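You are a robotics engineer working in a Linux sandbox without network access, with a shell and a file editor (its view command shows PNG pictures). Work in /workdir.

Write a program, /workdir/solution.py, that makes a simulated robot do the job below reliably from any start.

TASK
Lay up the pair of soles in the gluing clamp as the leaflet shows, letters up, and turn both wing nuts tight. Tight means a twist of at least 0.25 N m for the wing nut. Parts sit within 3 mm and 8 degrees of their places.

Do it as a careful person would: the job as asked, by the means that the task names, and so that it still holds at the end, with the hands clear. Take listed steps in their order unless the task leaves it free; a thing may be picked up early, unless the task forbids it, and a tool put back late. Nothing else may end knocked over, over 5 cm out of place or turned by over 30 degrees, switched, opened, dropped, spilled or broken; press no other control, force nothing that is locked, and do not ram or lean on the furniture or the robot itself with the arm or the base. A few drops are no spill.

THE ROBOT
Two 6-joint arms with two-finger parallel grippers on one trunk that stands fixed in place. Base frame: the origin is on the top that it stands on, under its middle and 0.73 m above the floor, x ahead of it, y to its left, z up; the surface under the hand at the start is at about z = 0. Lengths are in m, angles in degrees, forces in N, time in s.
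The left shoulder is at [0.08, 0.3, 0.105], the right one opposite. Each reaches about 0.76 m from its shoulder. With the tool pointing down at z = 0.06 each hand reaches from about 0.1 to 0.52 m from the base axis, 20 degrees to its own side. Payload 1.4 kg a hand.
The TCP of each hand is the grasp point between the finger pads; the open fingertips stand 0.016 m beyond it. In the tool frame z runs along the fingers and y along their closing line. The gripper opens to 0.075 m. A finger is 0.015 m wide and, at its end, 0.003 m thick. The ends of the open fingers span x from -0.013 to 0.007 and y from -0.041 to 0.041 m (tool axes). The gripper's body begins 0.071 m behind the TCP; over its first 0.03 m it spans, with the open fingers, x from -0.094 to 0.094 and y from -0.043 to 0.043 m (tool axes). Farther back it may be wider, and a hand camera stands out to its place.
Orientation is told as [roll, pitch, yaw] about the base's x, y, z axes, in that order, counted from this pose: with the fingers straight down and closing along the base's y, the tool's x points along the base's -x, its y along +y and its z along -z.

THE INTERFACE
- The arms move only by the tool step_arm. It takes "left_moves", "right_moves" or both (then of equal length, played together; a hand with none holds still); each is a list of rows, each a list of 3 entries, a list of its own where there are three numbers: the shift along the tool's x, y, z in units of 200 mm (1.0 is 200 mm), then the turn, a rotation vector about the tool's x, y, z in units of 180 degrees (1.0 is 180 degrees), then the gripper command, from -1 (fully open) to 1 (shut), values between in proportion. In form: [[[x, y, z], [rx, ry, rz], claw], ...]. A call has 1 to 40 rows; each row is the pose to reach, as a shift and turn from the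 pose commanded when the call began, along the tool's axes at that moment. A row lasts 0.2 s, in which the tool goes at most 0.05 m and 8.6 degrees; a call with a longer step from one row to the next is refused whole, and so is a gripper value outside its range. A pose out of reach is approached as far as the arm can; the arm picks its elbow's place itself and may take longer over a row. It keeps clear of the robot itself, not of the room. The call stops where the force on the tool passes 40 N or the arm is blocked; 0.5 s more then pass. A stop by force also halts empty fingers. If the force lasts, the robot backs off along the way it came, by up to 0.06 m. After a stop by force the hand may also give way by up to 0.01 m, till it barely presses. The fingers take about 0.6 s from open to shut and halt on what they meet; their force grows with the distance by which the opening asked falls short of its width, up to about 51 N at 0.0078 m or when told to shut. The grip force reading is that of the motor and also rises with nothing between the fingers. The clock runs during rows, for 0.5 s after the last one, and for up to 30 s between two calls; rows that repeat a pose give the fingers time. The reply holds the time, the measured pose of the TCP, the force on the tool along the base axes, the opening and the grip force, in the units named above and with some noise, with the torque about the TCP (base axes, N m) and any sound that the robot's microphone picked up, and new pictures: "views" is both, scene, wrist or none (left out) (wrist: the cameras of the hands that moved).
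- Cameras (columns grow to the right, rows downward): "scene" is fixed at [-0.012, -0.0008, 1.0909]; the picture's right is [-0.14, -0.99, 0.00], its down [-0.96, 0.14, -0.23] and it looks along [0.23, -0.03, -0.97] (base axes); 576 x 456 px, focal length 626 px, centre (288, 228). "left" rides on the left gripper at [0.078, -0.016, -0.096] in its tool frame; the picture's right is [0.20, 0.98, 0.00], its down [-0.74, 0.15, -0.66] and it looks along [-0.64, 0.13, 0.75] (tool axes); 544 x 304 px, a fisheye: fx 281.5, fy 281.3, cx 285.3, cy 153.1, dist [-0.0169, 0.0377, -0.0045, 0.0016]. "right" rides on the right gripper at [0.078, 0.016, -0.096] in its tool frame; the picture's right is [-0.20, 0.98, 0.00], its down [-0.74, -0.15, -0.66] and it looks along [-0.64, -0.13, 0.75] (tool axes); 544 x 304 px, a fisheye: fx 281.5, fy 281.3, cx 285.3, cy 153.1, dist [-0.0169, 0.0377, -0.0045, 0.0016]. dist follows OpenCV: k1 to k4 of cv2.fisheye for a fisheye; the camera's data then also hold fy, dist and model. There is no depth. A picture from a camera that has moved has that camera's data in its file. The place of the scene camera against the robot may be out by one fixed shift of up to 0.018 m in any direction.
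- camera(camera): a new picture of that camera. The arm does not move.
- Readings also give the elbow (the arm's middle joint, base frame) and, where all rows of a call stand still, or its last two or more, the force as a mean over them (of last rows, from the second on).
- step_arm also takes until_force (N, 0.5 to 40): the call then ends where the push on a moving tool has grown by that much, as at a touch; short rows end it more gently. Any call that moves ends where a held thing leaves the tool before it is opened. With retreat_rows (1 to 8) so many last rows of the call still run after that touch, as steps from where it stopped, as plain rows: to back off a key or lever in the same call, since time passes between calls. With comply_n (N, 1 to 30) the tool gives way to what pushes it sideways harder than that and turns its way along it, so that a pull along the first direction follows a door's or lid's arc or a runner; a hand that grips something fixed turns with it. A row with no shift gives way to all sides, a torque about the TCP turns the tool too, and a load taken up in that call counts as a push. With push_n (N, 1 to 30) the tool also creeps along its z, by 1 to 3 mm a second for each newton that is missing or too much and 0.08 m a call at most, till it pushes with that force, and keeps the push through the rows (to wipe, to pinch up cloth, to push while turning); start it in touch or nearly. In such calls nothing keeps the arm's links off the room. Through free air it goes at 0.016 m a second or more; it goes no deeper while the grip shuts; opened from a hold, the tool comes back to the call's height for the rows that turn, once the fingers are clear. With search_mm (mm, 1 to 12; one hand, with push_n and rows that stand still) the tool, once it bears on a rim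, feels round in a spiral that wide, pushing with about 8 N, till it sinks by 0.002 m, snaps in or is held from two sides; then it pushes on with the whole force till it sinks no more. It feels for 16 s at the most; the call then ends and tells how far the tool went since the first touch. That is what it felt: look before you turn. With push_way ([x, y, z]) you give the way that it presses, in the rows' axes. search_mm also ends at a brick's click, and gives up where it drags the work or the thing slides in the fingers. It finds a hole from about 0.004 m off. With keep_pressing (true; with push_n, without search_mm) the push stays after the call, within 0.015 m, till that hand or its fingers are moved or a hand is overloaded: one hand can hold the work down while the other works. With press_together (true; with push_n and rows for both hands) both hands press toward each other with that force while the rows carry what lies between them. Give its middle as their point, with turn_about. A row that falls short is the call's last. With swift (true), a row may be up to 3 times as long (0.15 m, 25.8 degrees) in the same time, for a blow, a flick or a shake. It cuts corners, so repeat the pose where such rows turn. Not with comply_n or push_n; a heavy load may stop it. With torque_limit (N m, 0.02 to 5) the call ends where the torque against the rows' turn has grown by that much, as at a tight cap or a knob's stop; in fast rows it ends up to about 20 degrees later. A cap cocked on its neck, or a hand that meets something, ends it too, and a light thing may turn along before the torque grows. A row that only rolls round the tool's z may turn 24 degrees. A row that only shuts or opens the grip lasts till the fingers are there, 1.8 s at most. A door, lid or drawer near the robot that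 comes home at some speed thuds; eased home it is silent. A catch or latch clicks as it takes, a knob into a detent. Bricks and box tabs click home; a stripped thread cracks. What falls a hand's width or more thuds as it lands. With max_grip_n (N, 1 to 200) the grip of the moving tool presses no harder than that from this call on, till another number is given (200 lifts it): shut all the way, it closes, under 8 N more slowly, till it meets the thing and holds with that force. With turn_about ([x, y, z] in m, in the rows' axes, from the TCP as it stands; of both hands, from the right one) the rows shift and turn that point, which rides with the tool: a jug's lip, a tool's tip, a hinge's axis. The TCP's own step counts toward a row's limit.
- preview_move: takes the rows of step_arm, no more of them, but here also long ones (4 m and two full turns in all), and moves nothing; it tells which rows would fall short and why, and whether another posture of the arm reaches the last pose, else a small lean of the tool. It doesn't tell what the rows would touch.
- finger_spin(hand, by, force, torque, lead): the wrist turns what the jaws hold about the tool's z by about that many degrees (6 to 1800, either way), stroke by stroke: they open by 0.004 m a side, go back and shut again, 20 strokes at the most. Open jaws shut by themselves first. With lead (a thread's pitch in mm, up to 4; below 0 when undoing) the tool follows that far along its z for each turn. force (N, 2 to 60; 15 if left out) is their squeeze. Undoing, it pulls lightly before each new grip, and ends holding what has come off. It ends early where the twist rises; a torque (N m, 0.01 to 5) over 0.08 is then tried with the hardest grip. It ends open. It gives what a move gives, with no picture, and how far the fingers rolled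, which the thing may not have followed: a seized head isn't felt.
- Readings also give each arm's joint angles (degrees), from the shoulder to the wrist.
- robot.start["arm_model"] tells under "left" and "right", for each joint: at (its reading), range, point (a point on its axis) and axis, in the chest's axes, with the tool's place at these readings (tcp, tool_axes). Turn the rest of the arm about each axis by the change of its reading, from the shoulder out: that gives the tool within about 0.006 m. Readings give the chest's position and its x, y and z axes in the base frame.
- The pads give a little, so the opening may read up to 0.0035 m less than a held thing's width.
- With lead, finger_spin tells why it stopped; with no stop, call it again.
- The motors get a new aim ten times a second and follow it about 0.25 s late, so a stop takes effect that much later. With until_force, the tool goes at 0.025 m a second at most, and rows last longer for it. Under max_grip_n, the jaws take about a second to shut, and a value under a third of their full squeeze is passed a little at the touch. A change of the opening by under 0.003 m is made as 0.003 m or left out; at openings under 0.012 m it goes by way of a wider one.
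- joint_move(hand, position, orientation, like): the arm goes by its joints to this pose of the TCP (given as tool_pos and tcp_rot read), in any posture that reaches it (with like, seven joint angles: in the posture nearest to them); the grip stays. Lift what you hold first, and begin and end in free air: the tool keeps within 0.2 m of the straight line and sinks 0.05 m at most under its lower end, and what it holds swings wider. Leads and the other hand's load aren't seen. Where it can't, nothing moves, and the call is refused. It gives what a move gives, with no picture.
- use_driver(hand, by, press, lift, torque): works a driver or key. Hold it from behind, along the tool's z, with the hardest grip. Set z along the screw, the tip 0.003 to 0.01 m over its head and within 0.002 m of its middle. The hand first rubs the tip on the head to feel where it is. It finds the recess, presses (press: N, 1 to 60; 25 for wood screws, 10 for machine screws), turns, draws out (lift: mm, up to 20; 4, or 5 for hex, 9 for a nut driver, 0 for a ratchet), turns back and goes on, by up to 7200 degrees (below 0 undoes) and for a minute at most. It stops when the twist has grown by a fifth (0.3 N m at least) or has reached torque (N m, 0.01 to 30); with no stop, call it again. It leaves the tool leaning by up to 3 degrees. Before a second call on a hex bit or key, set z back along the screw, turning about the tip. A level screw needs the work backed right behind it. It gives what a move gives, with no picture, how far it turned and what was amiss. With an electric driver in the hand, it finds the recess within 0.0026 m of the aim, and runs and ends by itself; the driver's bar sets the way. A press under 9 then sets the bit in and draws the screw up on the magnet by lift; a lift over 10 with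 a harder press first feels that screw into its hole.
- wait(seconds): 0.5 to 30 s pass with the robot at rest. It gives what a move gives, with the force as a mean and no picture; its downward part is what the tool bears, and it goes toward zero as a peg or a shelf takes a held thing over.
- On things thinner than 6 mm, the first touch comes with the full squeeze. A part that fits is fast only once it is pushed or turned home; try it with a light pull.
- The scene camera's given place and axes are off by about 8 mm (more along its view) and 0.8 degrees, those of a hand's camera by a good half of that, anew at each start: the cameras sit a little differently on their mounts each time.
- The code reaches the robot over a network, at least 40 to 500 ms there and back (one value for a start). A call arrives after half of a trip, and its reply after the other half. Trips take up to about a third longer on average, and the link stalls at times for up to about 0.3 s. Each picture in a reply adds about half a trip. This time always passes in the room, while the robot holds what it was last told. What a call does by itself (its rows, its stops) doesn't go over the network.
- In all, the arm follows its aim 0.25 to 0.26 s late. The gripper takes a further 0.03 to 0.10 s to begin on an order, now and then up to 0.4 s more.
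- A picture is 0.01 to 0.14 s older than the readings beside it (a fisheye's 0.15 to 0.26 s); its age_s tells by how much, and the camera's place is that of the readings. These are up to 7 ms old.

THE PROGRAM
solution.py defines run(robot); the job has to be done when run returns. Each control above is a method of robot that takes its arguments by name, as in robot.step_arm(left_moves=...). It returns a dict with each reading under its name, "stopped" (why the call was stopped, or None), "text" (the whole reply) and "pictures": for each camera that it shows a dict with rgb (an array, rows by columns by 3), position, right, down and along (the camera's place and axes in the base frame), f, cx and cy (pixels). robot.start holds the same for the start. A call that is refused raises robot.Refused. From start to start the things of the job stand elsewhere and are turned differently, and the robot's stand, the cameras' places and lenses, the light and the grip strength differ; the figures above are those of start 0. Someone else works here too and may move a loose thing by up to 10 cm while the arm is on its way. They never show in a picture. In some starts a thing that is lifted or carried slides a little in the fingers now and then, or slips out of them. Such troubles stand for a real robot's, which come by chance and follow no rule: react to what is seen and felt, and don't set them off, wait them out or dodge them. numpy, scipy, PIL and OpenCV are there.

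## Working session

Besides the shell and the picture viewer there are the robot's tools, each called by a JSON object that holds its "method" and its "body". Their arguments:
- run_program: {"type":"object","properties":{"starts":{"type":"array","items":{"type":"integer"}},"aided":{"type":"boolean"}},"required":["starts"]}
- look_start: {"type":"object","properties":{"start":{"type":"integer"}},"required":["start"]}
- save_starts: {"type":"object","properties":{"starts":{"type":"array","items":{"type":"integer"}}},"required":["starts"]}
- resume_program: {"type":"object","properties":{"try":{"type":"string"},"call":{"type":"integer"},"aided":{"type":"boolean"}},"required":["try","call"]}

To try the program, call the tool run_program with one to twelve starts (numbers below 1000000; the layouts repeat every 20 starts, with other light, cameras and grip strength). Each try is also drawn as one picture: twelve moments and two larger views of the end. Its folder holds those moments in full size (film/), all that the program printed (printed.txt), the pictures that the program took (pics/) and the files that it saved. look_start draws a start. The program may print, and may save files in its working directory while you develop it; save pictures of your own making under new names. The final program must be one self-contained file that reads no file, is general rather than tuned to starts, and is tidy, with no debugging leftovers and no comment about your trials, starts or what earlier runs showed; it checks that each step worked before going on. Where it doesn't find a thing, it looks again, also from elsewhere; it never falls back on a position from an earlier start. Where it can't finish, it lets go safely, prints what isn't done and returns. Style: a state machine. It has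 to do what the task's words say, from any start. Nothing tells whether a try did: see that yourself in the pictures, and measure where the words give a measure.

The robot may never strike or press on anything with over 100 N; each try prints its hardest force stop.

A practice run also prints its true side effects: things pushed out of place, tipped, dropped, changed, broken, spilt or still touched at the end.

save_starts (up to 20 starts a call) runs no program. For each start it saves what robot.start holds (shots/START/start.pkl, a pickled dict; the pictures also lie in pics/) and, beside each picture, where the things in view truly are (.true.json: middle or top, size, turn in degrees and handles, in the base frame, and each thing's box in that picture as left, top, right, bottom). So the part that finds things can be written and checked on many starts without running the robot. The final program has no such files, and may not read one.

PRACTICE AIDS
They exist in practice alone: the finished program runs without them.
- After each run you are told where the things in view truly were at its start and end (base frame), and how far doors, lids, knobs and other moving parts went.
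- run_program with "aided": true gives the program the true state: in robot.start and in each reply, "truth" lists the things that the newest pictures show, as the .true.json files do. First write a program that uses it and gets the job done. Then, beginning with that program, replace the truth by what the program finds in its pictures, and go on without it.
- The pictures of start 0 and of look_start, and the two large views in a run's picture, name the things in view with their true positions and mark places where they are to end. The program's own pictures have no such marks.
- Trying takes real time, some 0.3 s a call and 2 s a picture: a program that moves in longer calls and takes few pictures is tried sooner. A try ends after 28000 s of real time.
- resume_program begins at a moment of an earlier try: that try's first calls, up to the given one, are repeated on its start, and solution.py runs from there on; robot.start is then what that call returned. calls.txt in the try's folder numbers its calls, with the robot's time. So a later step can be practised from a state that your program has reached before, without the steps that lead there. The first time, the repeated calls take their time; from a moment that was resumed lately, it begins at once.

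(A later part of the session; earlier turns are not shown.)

```bash
cd /workdir && cat src/b_arm.py src/c_vision.py | head -520
```

```text
# ---------------------------------------------------------------- arms

JOINT_LOW = np.array([-148, -88, 2, -88, 2, -118.0])
JOINT_HIGH = np.array([173, 118, 175, 88, 178, 118.0])
UPPER_ARM, FOREARM, WRIST_DROP = 0.264, np.array([0.245, 0, 0.06]), 0.074
FULL_SPAN = UPPER_ARM + length(FOREARM)
WRIST_TO_TCP = np.array([0.044, 0, 0.1663])
DOWN = turn(1, 180)
FULL_OPENING, TIP = 75 * MM, 16 * MM
# One finger's rim in the tool frame, y counted from its gripping face.
FINGER = np.array([(-62.4, 3, -49), (-5.8, 0, 14), (5.4, 0, 16), (6.5, 2.5, 16), (7.2, 7.2, -12.5),
                   (7.2, 25.7, -57), (8, 25.7, -66), (-64, 33, -60)]) * MM
FINGER_PIECES = ([0, 1, 2, 3, 4], [0, 4, 5, 6, 7])
# A hand's entries in the filter: joint offsets, sag under weight, camera mount, joint play.
OFFSETS, SAG, MOUNT, PLAY = slice(0, 6), slice(6, 9), slice(9, 15), slice(15, 21)
PLAY_SIGMA = np.array([0.2, 0.2, 0.25, 0.2, 0.2, 0.2])
HAND_SIGMA = np.r_[[2.0] * 6, [0.2] * 3, [4 * MM] * 3, [0.35] * 3, PLAY_SIGMA]


def tool_at(point, yaw, pitch=0.0, roll=0.0):
    return shift(*point) @ turn(2, yaw) @ turn(1, pitch) @ turn(0, roll) @ DOWN


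class Arm:
    """Kinematics of one arm; side is 1 for the left and -1 for the right."""

    def __init__(self, side):
        self.side = side
        self.base = np.array([0.06, 0.3 * side, 0.105])

    def chain(self, joints):
        """The tool's pose and the point and axis of each joint."""
        links = [(self.base, 2, -self.side, 0), ((0.02, 0, 0), 1, 1, 0), ((0, 0, UPPER_ARM), 1, 1, 90),
                 (FOREARM, 1, 1, 90), ((0, 0, -WRIST_DROP), 0, self.side, 90), ((0, 0, 0), 2, self.side, 0)]
        pose, points, axes = np.eye(4), [], []
        for angle, (offset, axis, sense, zero) in zip(joints, links):
            pose = pose @ shift(*offset) @ turn(axis, sense * (angle - zero))
            points.append(pose[:3, 3])
            axes.append(sense * pose[:3, axis])
        return pose @ DOWN @ shift(*WRIST_TO_TCP), np.array(points), np.array(axes)

    def posture(self, poses):
        """The wrist's place, and the tool's pitch, roll and spin against the arm's plane."""
        wrist = poses[..., :3, 3] - poses[..., :3, :3] @ WRIST_TO_TCP - self.base
        out = unit(wrist[..., :2])[..., None]
        axes = poses[..., :3, :3] * np.diag(DOWN)[:3]
        ahead = out[..., 0, :] * axes[..., 0, :] + out[..., 1, :] * axes[..., 1, :]
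        aside = out[..., 0, :] * axes[..., 1, :] - out[..., 1, :] * axes[..., 0, :]
        angles = [np.arctan2(ahead[..., 2], axes[..., 2, 2]), np.arcsin(np.clip(-aside[..., 2], -1, 1)),
                  np.arctan2(aside[..., 0], aside[..., 1])]
        return np.concatenate([wrist, np.stack(angles, axis=-1) / RAD], axis=-1)

    def posed(self, posture):
        """The tool's pose in a posture."""
        bearing = np.arctan2(posture[1], posture[0]) / RAD
        return (flat(*(self.base + posture[:3]), bearing) @ turn(1, posture[3]) @ turn(0, posture[4])
                @ turn(2, posture[5]) @ DOWN @ shift(*WRIST_TO_TCP))

    def solve(self, poses, longest=FULL_SPAN):
        """Joint angles for tool poses, and by how much the arm falls short of its longest span."""
        x, y, z, pitch, roll, spin = np.moveaxis(self.posture(poses), -1, 0)
        out = np.hypot(x, y) - 0.02 + WRIST_DROP * np.sin(pitch * RAD)
        up = z + WRIST_DROP * np.cos(pitch * RAD)
        span, fore = np.minimum(np.hypot(out, up), longest), length(FOREARM)
        rise = np.arccos(np.clip((UPPER_ARM ** 2 + span ** 2 - fore ** 2) / (2 * UPPER_ARM * span), -1, 1))
        bend = np.arccos(np.clip((span ** 2 - UPPER_ARM ** 2 - fore ** 2) / (2 * UPPER_ARM * fore), -1, 1))
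        shoulder = (np.arctan2(out, up) - rise) / RAD
        elbow = (bend + np.arctan2(FOREARM[2], FOREARM[0])) / RAD
        joints = [-self.side * np.arctan2(y, x) / RAD, shoulder, elbow, pitch - shoulder - elbow + 180,
                  90 + self.side * roll, self.side * spin]
        return np.stack(joints, axis=-1), longest - np.hypot(out, up)

    def loads(self, joints):
        """Rough torque of the arm's own weight at each joint, sorted by the SAG entries."""
        pose, points, axes = self.chain(joints)
        masses = [(1.2, (points[1] + points[2]) / 2, 2), (1.0, (points[2] + points[3]) / 2, 3),
                  (0.6, points[3], 4), (1.1, carry(pose, (-0.044, 0, -0.125)), 6)]
        table = np.zeros((6, 3))
        for joint, column in ((1, 0), (2, 1), (3, 2), (4, 2)):
            lever = sum(mass * (point - points[joint]) for mass, point, carriers in masses if joint < carriers)
            table[joint, column] = 9.8 * (lever[0] * axes[joint][1] - lever[1] * axes[joint][0])
        return table


class Hand(Arm):
    """An arm with its estimated errors, which turn readings into true poses and back."""

    known = True

    def __init__(self, side, start):
        super().__init__(side)
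        self.name = "left" if side > 0 else "right"
        self.errors = np.zeros(len(HAND_SIGMA))
        self.slot = self.held = self.gain = None
        self.read(start)
        self.aim, self.claw = self.reading, self.width
        picture = start["pictures"][self.name]
        camera = shift(*picture["position"])
        camera[:3, :3] = Rotation.from_matrix(np.c_[picture["right"], picture["down"], picture["along"]]).as_matrix()
        self.mount = inverse(self.reading) @ camera

    def read(self, reply):
        self.reading = self.chain(np.delete(reply[self.name + "_joint angles"], 2))[0]
        self.reading[:3, 3] = reply[self.name + "_tool_pos"]
        self.joints = self.solve(self.reading)[0]
        self.width = reply[self.name + "_width"]
        self.force = np.array(reply.get(self.name + "_mean force", reply[self.name + "_contact_force"]))
        self.torque = np.array(reply[self.name + "_torque"])

    def error_at(self, joints):
        return self.errors[OFFSETS] + self.loads(joints) @ self.errors[SAG] + self.errors[PLAY]

    def pose_at(self, joints):
        return self.chain(joints + self.error_at(joints))[0]

    @property
    def pose(self):
        return self.pose_at(self.joints)

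    def camera_at(self, joints):
        return self.pose_at(joints) @ nudged(self.mount, self.errors[MOUNT])

    def joints_for(self, pose):
        """The readings at which the tool truly has this pose, or comes nearest to it."""
        joints = self.solve(pose, FULL_SPAN - 3 * MM)[0]
        return np.clip(joints - self.error_at(joints - self.errors[OFFSETS]), JOINT_LOW + 0.5, JOINT_HIGH - 0.5)

    def room(self, poses):
        """Degrees left to the nearest joint limit at true poses; 1.5 mm of reach count as one."""
        joints, spare = self.solve(poses, FULL_SPAN - 3 * MM)
        joints = joints - self.errors[OFFSETS]
        return np.minimum(np.minimum(joints - JOINT_LOW, JOINT_HIGH - joints).min(-1), spare / (1.5 * MM))

    def motion(self, size):
        """The tool's world twist for each entry of the filter's state."""
        _, points, axes = self.chain(self.joints + self.error_at(self.joints))
        screws = np.vstack([np.cross(points, axes).T, axes.T]) * RAD
        columns = np.zeros((6, size))
        own = columns[:, self.slot]
        own[:, OFFSETS] = own[:, PLAY] = screws
        own[:, SAG] = screws @ self.loads(self.joints)
        return columns

    def camera_motion(self, size):
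        columns = self.motion(size)
        columns[:, self.slot][:, MOUNT] = twists(self.pose[:3, :3], self.camera_at(self.joints)[:3, 3])
        return columns


# ---------------------------------------------------------------- pictures

class View:
    """One picture of a hand camera, with the readings that go with it."""

    def __init__(self, hand, picture):
        self.hand, self.joints, self.width = hand, hand.joints, hand.width
        self.focal = np.array([picture["f"], picture["fy"]])
        self.centre = np.array([picture["cx"], picture["cy"]])
        self.bend = np.r_[picture["dist"][::-1], 1]
        self.raw = cv2.GaussianBlur(picture["rgb"].astype(np.float32), (0, 0), 0.6)
        self.size = np.array(self.raw.shape[1::-1])
        self.anchor = self.local = self.edges = None
        self.shows_clamp = False
        if hand.gain is None:
            self.balance()

    def balance(self):
        """Take the camera's brightness and colour cast from the teal mat."""
        red, green, blue = self.raw.transpose(2, 0, 1)
        teal = (green > 1.4 * red) & (blue > 1.3 * red) & (green > 20)
        if teal.sum() > 10000:
            self.hand.gain = np.float32(np.median(self.raw[teal], axis=0) / COLOURS["mat"][0])

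    @property
    def image(self):
        return self.raw if self.hand.gain is None else self.raw / self.hand.gain

    @property
    def camera(self):
        return self.hand.camera_at(self.joints) if self.anchor is None else self.anchor.pose @ self.local

    def motion(self, size):
        return self.hand.camera_motion(size) if self.anchor is None else self.anchor.motion(size)

    def fix(self, anchor):
        """Tie the camera's present pose to a body, for use after the hand has moved on."""
        self.anchor, self.local = anchor, inverse(anchor.pose) @ self.camera

    def project(self, camera, points):
        local = (points - camera[:3, 3]) @ camera[:3, :3]
        across = length(local[..., :2]) + 1e-12
        angle = np.arctan2(across, local[..., 2])
        radius = angle * np.polyval(self.bend, np.minimum(angle ** 2, 2.2))
        return local[..., :2] * (radius / across)[..., None] * self.focal + self.centre

    def rays(self, camera, pixels):
        plane = (pixels - self.centre) / self.focal
        radius = angle = length(plane) + 1e-12
        for _ in range(5):
            angle = radius / np.polyval(self.bend, angle ** 2)
        return np.c_[plane * (np.sin(angle) / radius)[:, None], np.cos(angle)] @ camera[:3, :3].T

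    def fingers(self):
        """The rims of both fingers in the tool frame."""
        return [(FINGER + [0, self.width / 2, 0]) * [1, y, 1] for y in (1, -1)]

    def clear(self, margin=4):
        """A mask of the pixels that the gripper leaves free."""
        camera = nudged(self.hand.mount, self.hand.errors[MOUNT])
        hidden = np.zeros(self.size[::-1], np.uint8)
        for rim in self.fingers():
            for piece in (rim[corners] for corners in FINGER_PIECES):
                chords = np.vstack([np.linspace(a, b, 6) for a, b in itertools.combinations(piece, 2)])
                cv2.fillConvexPoly(hidden, cv2.convexHull(np.int32(np.round(self.project(camera, chords)))), 1)
        hidden[int(0.85 * self.size[1]):] = 1
        hidden = cv2.dilate(hidden, cv2.getStructuringElement(cv2.MORPH_ELLIPSE, (2 * margin + 1,) * 2))
        return np.pad(1 - hidden[3:-3, 3:-3], 3).astype(np.float32)


def pick_up(image, pixels):
    """The image's values at sub-pixel places; nought outside it."""
    places = np.float32(pixels).reshape(len(pixels), -1, 2)
    values = cv2.remap(image, places, None, cv2.INTER_LINEAR)
    return values.reshape(pixels.shape[:-1] + image.shape[2:])


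def misfit(pixels, colour, variation):
    """Squared distance of pixels from a colour that may be lit or shaded."""
    scale = np.maximum(dot(pixels, colour) / dot(colour, colour), 0.02)
    tint = length(pixels - scale[..., None] * colour) / (2.5 + 0.06 * length(pixels))
    light = np.log(scale) / variation
    return tint ** 2 + np.where(light < 0, 0.6 * light, light) ** 2


def cast(solids, eye, rays):
    """For each ray: the first solid that it meets (-1 for the table), whether on a wall, and the range."""
    ranges = np.where(rays[:, 2] < -0.05, (TABLE_Z - eye[2]) / np.minimum(rays[:, 2], -0.05), 9.0)
    found, walls = np.full(len(rays), -1), np.zeros(len(rays), bool)
    for index, (prism, pose) in enumerate(solids):
        near, reach, wall = prism.hit(carry(inverse(pose), eye), rays @ pose[:3, :3])
        first = reach < ranges[near]
        near = near[first]
        ranges[near], found[near], walls[near] = reach[first], index, wall[first]
    return found, walls, ranges


def face_colours(solids):
    """Colour and variation of the faces (even rows) and walls (odd rows); the table comes last."""
    looks = []
    for prism, pose in solids:
        colour, variation = COLOURS[prism.colour]
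        if prism.colour == "zinc":
            upright = COLOURS["mirrored stack" if pose[2, 3] > BOARD_Z + PIN_TOP else "mirrored mat"]
            looks += [COLOURS["zinc"], upright][::1 if abs(pose[2, 2]) > 0.7 else -1]
        elif abs(pose[2, 2]) < 0.9:
            looks += [(np.multiply(colour, 0.75), variation + 0.15)] * 2
        else:
            looks += [(colour, variation), (np.multiply(colour, 0.6), variation + 0.15)]
    colours, variation = zip(*looks, COLOURS["table"], COLOURS["table"])
    return np.array(colours, float), np.array(variation)


class Edges:
    """Model edges that show in a view, and how well the picture fits across each of them."""

    STEP = 0.5

    def __init__(self, view, camera, points, ways):
        self.view, self.camera, self.points = view, camera, points
        self.pixels = view.project(camera, points)
        self.along = unit(view.project(camera, points + 1e-4 * ways) - self.pixels)
        self.across = self.along[:, ::-1] * [1, -1]
        self.owner = np.zeros(len(points), int)
        self.line = np.zeros(len(points), bool)

    def keep(self, mask):
        for name, value in vars(self).items():
            if name not in ("view", "camera"):
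                setattr(self, name, value[mask])

    def gradient(self):
        """Pixels that each edge moves across itself for a world twist of its point."""
        slope = np.stack([((self.view.project(self.camera, self.points + 1e-5 * axis) - self.pixels)
                           * self.across).sum(1) for axis in np.eye(3)], axis=1) / 1e-5
        return np.c_[slope, np.cross(self.points, slope)]

    def profiles(self, reach):
        offsets = np.arange(-reach - 2.5, reach + 2.6, self.STEP)
        middle = self.pixels[:, None] + offsets[:, None] * self.across[:, None]
        image = self.view.image
        return sum(pick_up(image, middle + k * self.along[:, None]) for k in (-1.5, 0, 1.5)) / 3

    def match(self, reach):
        """Score each offset within reach (pixels) and mark the peaks."""
        def at(pixels):
            first = int(round((pixels + 2.5) / self.STEP))
            return profile[:, first:first + count]

        profile, count = self.profiles(reach), int(round(2 * reach / self.STEP)) + 1
        self.offsets = np.linspace(-reach, reach, count)
        strength = ((at(1) + at(1.5) - at(-1) - at(-1.5)) * self.contrast[:, None]).sum(2) / 2
        for side, colour, variation in zip((-2.5, 2.5), self.colours.transpose(1, 0, 2), self.variation.T):
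            fit = np.exp(-misfit(at(side), colour[:, None], variation[:, None]) / 12)
            likeness = fit if side < 0 else (0.35 + 0.65 * likeness) * (0.35 + 0.65 * fit)
        before, middle, after = (at(k)[self.line].mean(2) for k in (-2.5, 0, 2.5))
        strength[self.line] = (middle - (before + after) / 2) / 22
        likeness[self.line] *= np.abs(before - after) < 22 * strength[self.line]
        curve = np.pad(strength, ((0, 0), (1, 1)), constant_values=9)
        left, right = curve[:, :-2] - strength, curve[:, 2:] - strength
        self.score = np.clip(strength / 0.6, 0, 1) * likeness
        self.score *= (left < 0) & (right <= 0) & (self.score > 0.22)
        self.peaks = self.offsets + self.STEP * np.clip((left - right) / (2 * (left + right) - 1e-9), -1, 1)

    def nearest(self, guess, sigma):
        """The likeliest peak near each guessed offset, and its weight."""
        weights = self.score / (1 + ((self.peaks - guess[:, None]) / sigma) ** 2) ** 2
        rows, best = np.arange(len(guess)), weights.argmax(1)
        return self.peaks[rows, best], weights[rows, best]


def body_edges(view, bodies, others):
    """The clean edges of the bodies: unhidden, and between two faces that look different."""
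    camera = view.camera
    eye = camera[:3, 3]
    solids, parts = [], []
    for owner, body in enumerate(bodies):
        first = len(solids)
        for prism, pose in body.solids():
            points, ways = prism.edges(carry(inverse(pose), eye))
            parts.append((carry(pose, points), ways @ pose[:3, :3].T, [(owner, len(solids), 0)] * len(points)))
            solids.append((prism, pose))
        for side in (1, -1) if body.kind == "bed" else ():
            points, ways = spread(sole_outline(side) + [0, side * SOLE_Y], 5 * MM)
            pose = solids[first][1]
            parts.append((carry(pose, np.c_[points, np.full(len(points), PLATE)]), ways @ pose[:3, :2].T,
                          [(owner, first, 1)] * len(points)))
    solids += others
    edges = Edges(view, camera, np.vstack([p[0] for p in parts]), np.vstack([p[1] for p in parts]))
    edges.owner, edges.solid, line = np.array([tag for p in parts for tag in p[2]]).T
    edges.line = line > 0
    edges.keep((pick_up(view.clear(), edges.pixels) > 0.99) & (length(edges.points - eye) < 0.45))

    probes = edges.pixels[:, None] + np.array([-2.4, -0.7, 0.7, 2.4])[:, None] * edges.across[:, None]
    found, walls, ranges = (a.reshape(-1, 4) for a in cast(solids, eye, view.rays(camera, probes.reshape(-1, 2))))
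    faces = 2 * found + walls
    colours, variation = face_colours(solids)
    edges.colours, edges.variation = colours[faces[:, 1:3]], variation[faces[:, 1:3]]
    own = (found[:, 1:3] == edges.solid[:, None]) & (ranges[:, 1:3] > length(edges.points - eye)[:, None] - 8 * MM)
    clean = (faces[:, 0] == faces[:, 1]) & (faces[:, 2] == faces[:, 3]) & own.any(1)

    shades = edges.colours * edges.variation[..., None]
    noise = 2.5 + 0.03 * length(edges.colours).sum(1)
    scatter = np.einsum("nsi,nsj->nij", shades, shades) + noise[:, None, None] ** 2 * np.eye(3)
    step = edges.colours[:, 1] - edges.colours[:, 0]
    way = np.linalg.solve(scatter, step[..., None])[..., 0]
    distinct = (way * step).sum(1)
    edges.contrast = way / (distinct[:, None] + 1e-9)
    edges.keep(clean & np.where(edges.line, own.all(1), distinct > 1.2))
    return edges


def finger_edges(view):
    """The outlines of the open fingers, dark against whatever lies behind them."""
    pose, points, ways = view.hand.pose, [], []
    for rim, sense in zip(view.fingers(), (1, -1)):
        for corner, count in ((0, 14), (1, 3), (2, 1), (3, 7), (4, 12)):
            points.append(np.linspace(rim[corner], rim[corner + 1], count + 2)[1:-1])
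            ways.append(np.tile(sense * unit(rim[corner + 1] - rim[corner]), (count, 1)))
    edges = Edges(view, view.camera, carry(pose, np.vstack(points)), np.vstack(ways) @ pose[:3, :3].T)
    count = len(edges.points)
    edges.colours = np.tile(np.array([COLOURS["black"][0], COLOURS["steel"][0]], float), (count, 1, 1))
    edges.variation = np.tile([0.5, 2.0], (count, 1))
    edges.contrast = np.full((count, 3), 1 / 90)
    return edges


# ---------------------------------------------------------------- the filter

def doubt(across, up, lean, yaw):
    """Standard deviations of a pose, from millimetres and degrees."""
    return np.array([across * MM, across * MM, up * MM, lean, lean, yaw])


class Filter:
    """Errors of both hands and poses of all bodies, with their joint covariance."""

    def __init__(self, hands, bodies):
        self.hands, self.bodies, self.size = hands, bodies, 0
        for member, size in [(hand, len(HAND_SIGMA)) for hand in hands] + [(body, 6) for body in bodies]:
            member.slot = slice(self.size, self.size + size)
            self.size += size
        self.covariance = np.zeros((self.size, self.size))
        self.random = np.random.default_rng(0)
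        self.furniture = []
        for hand in hands:
            self.forget(hand, HAND_SIGMA)

    def forget(self, member, sigmas):
        self.covariance[member.slot] = self.covariance[:, member.slot] = 0
        self.loosen(member, sigmas)

    def loosen(self, member, sigmas):
        self.covariance[member.slot, member.slot] += np.diag(np.square(sigmas))

    def put(self, body, parent, pose, sigmas):
        """Believe that a body has this world pose and rides with the parent."""
        body.parent = parent
        body.local = pose if parent is None else inverse(parent.pose) @ pose
        self.forget(body, sigmas)

    def travelled(self, hand, degrees):
        """What is known of a joint's play fades as the joint moves."""
        play = np.arange(self.size)[hand.slot][PLAY]
        kept = 0.9 * np.exp(-np.abs(degrees) / 15)
        hand.errors[PLAY] *= kept
        self.covariance[play] *= kept[:, None]
        self.covariance[:, play] *= kept
        self.covariance[play, play] += (1 - kept ** 2) * PLAY_SIGMA ** 2

    def state(self):
        return ([hand.errors.copy() for hand in self.hands], [body.local for body in self.bodies],
                self.covariance.copy())

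    def restore(self, state, change=None):
        change = np.zeros(self.size) if change is None else change
        for hand, errors in zip(self.hands, state[0]):
            hand.errors = errors + change[hand.slot]
        for body, local in zip(self.bodies, state[1]):
            body.local = None if local is None else nudged(local, change[body.slot])
        self.covariance = state[2].copy()

    def solids(self, without=()):
        return self.furniture + [solid for body in self.bodies if body.known and body not in without
                                 for solid in body.solids()]

    def suggest(self, view, body, pose, noise):
        """Take in that a view shows the body at this pose."""
        rows = np.linalg.solve(twists(np.eye(3), pose[:3, 3]), body.motion(self.size) - view.motion(self.size))
        gain = np.linalg.solve(rows @ self.covariance @ rows.T + noise, rows @ self.covariance).T
        self.restore(self.state(), gain @ between(body.pose, pose))
        self.covariance -= gain @ rows @ self.covariance

    def observe(self, view, bodies, needed=0.5):
        """Fit the bodies to the newest view; the first of them leads the wide search.

        Returns the share of the edges that fit. Below `needed` nothing is changed.
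        """
        return self.fit(view, bodies, lambda: body_edges(view, bodies, self.solids(bodies)), needed)

    def observe_fingers(self, view):
        return self.fit(view, [view.hand], lambda: finger_edges(view), 0.5)

    def fit(self, view, members, find_edges, needed):
        start, change, spreads = self.state(), np.zeros(self.size), self.covariance
        for stage in range(3):
            edges = find_edges()
            if len(edges.points) < 10:
                self.restore(start)
                return 0.0
            slope = edges.gradient()
            motions = np.array([m.motion(self.size) for m in members]) - view.motion(self.size)
            rows = np.einsum("ni,nij->nj", slope, motions[edges.owner])
            origin, reach = change, 3
            if stage == 0:
                reach = int(np.clip(3 * np.percentile(((rows @ spreads) * rows).sum(1), 80) ** 0.5 + 2, 4, 22))
            edges.match(reach if stage != 1 else 4)
            if reach > 4:
                lead = motions[0] @ spreads @ motions[0].T + 1e-14 * np.eye(6)
                change = spreads @ motions[0].T @ np.linalg.solve(lead, self.search(edges, slope, lead))
            counts = np.bincount(edges.owner)[edges.owner]
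            for sigma in (3, 2, 1.5, 1) if stage == 0 else (1.5, 1, 1):
                offsets, weights = edges.nearest(rows @ (change - origin), sigma)
                weighted = rows.T * weights / (0.4 ** 2 * (1 + counts / 30))
                gain = np.linalg.solve(np.eye(self.size) + spreads @ weighted @ rows, spreads)
                change = gain @ weighted @ (offsets + rows @ origin)
            self.restore(start, change)
        guess = rows @ (change - origin)
        offsets, weights = edges.nearest(guess, 1)
        edges.fits = (weights > 0) & (np.abs(offsets - guess) < 1)
        view.edges = edges
        if edges.fits.mean() < needed:
            self.restore(start)
        else:
            self.covariance = (gain + gain.T) / 2
        return edges.fits.mean()

    def search(self, edges, slope, covariance):
        """The likely twist that lays most edges on peaks, by shrinking random draws."""
        best, root, rows = np.zeros(6), np.linalg.cholesky(covariance), np.arange(len(slope))[:, None]
        scale = 1.0
        for blur in (2.5, 2.0, 1.5, 1.0, 1.0):
            smooth = gaussian_filter1d(edges.score, blur / edges.STEP, axis=1, mode="constant") * blur
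            smooth = np.pad(np.minimum(smooth, 0.25), ((0, 0), (1, 1)))
            draws = best[:, None] + scale * self.random.standard_normal((6, 2500 if scale == 1 else 700))
            draws[:, 0] = best
            cells = np.round((slope @ root @ draws - edges.offsets[0]) / edges.STEP).astype(int) + 1
            scores = smooth[rows, np.clip(cells, 0, smooth.shape[1] - 1)].mean(0) - 0.001 * (draws ** 2).sum(0)
            best, scale = draws[:, scores.argmax()], scale * 0.55
        return root @ best
```

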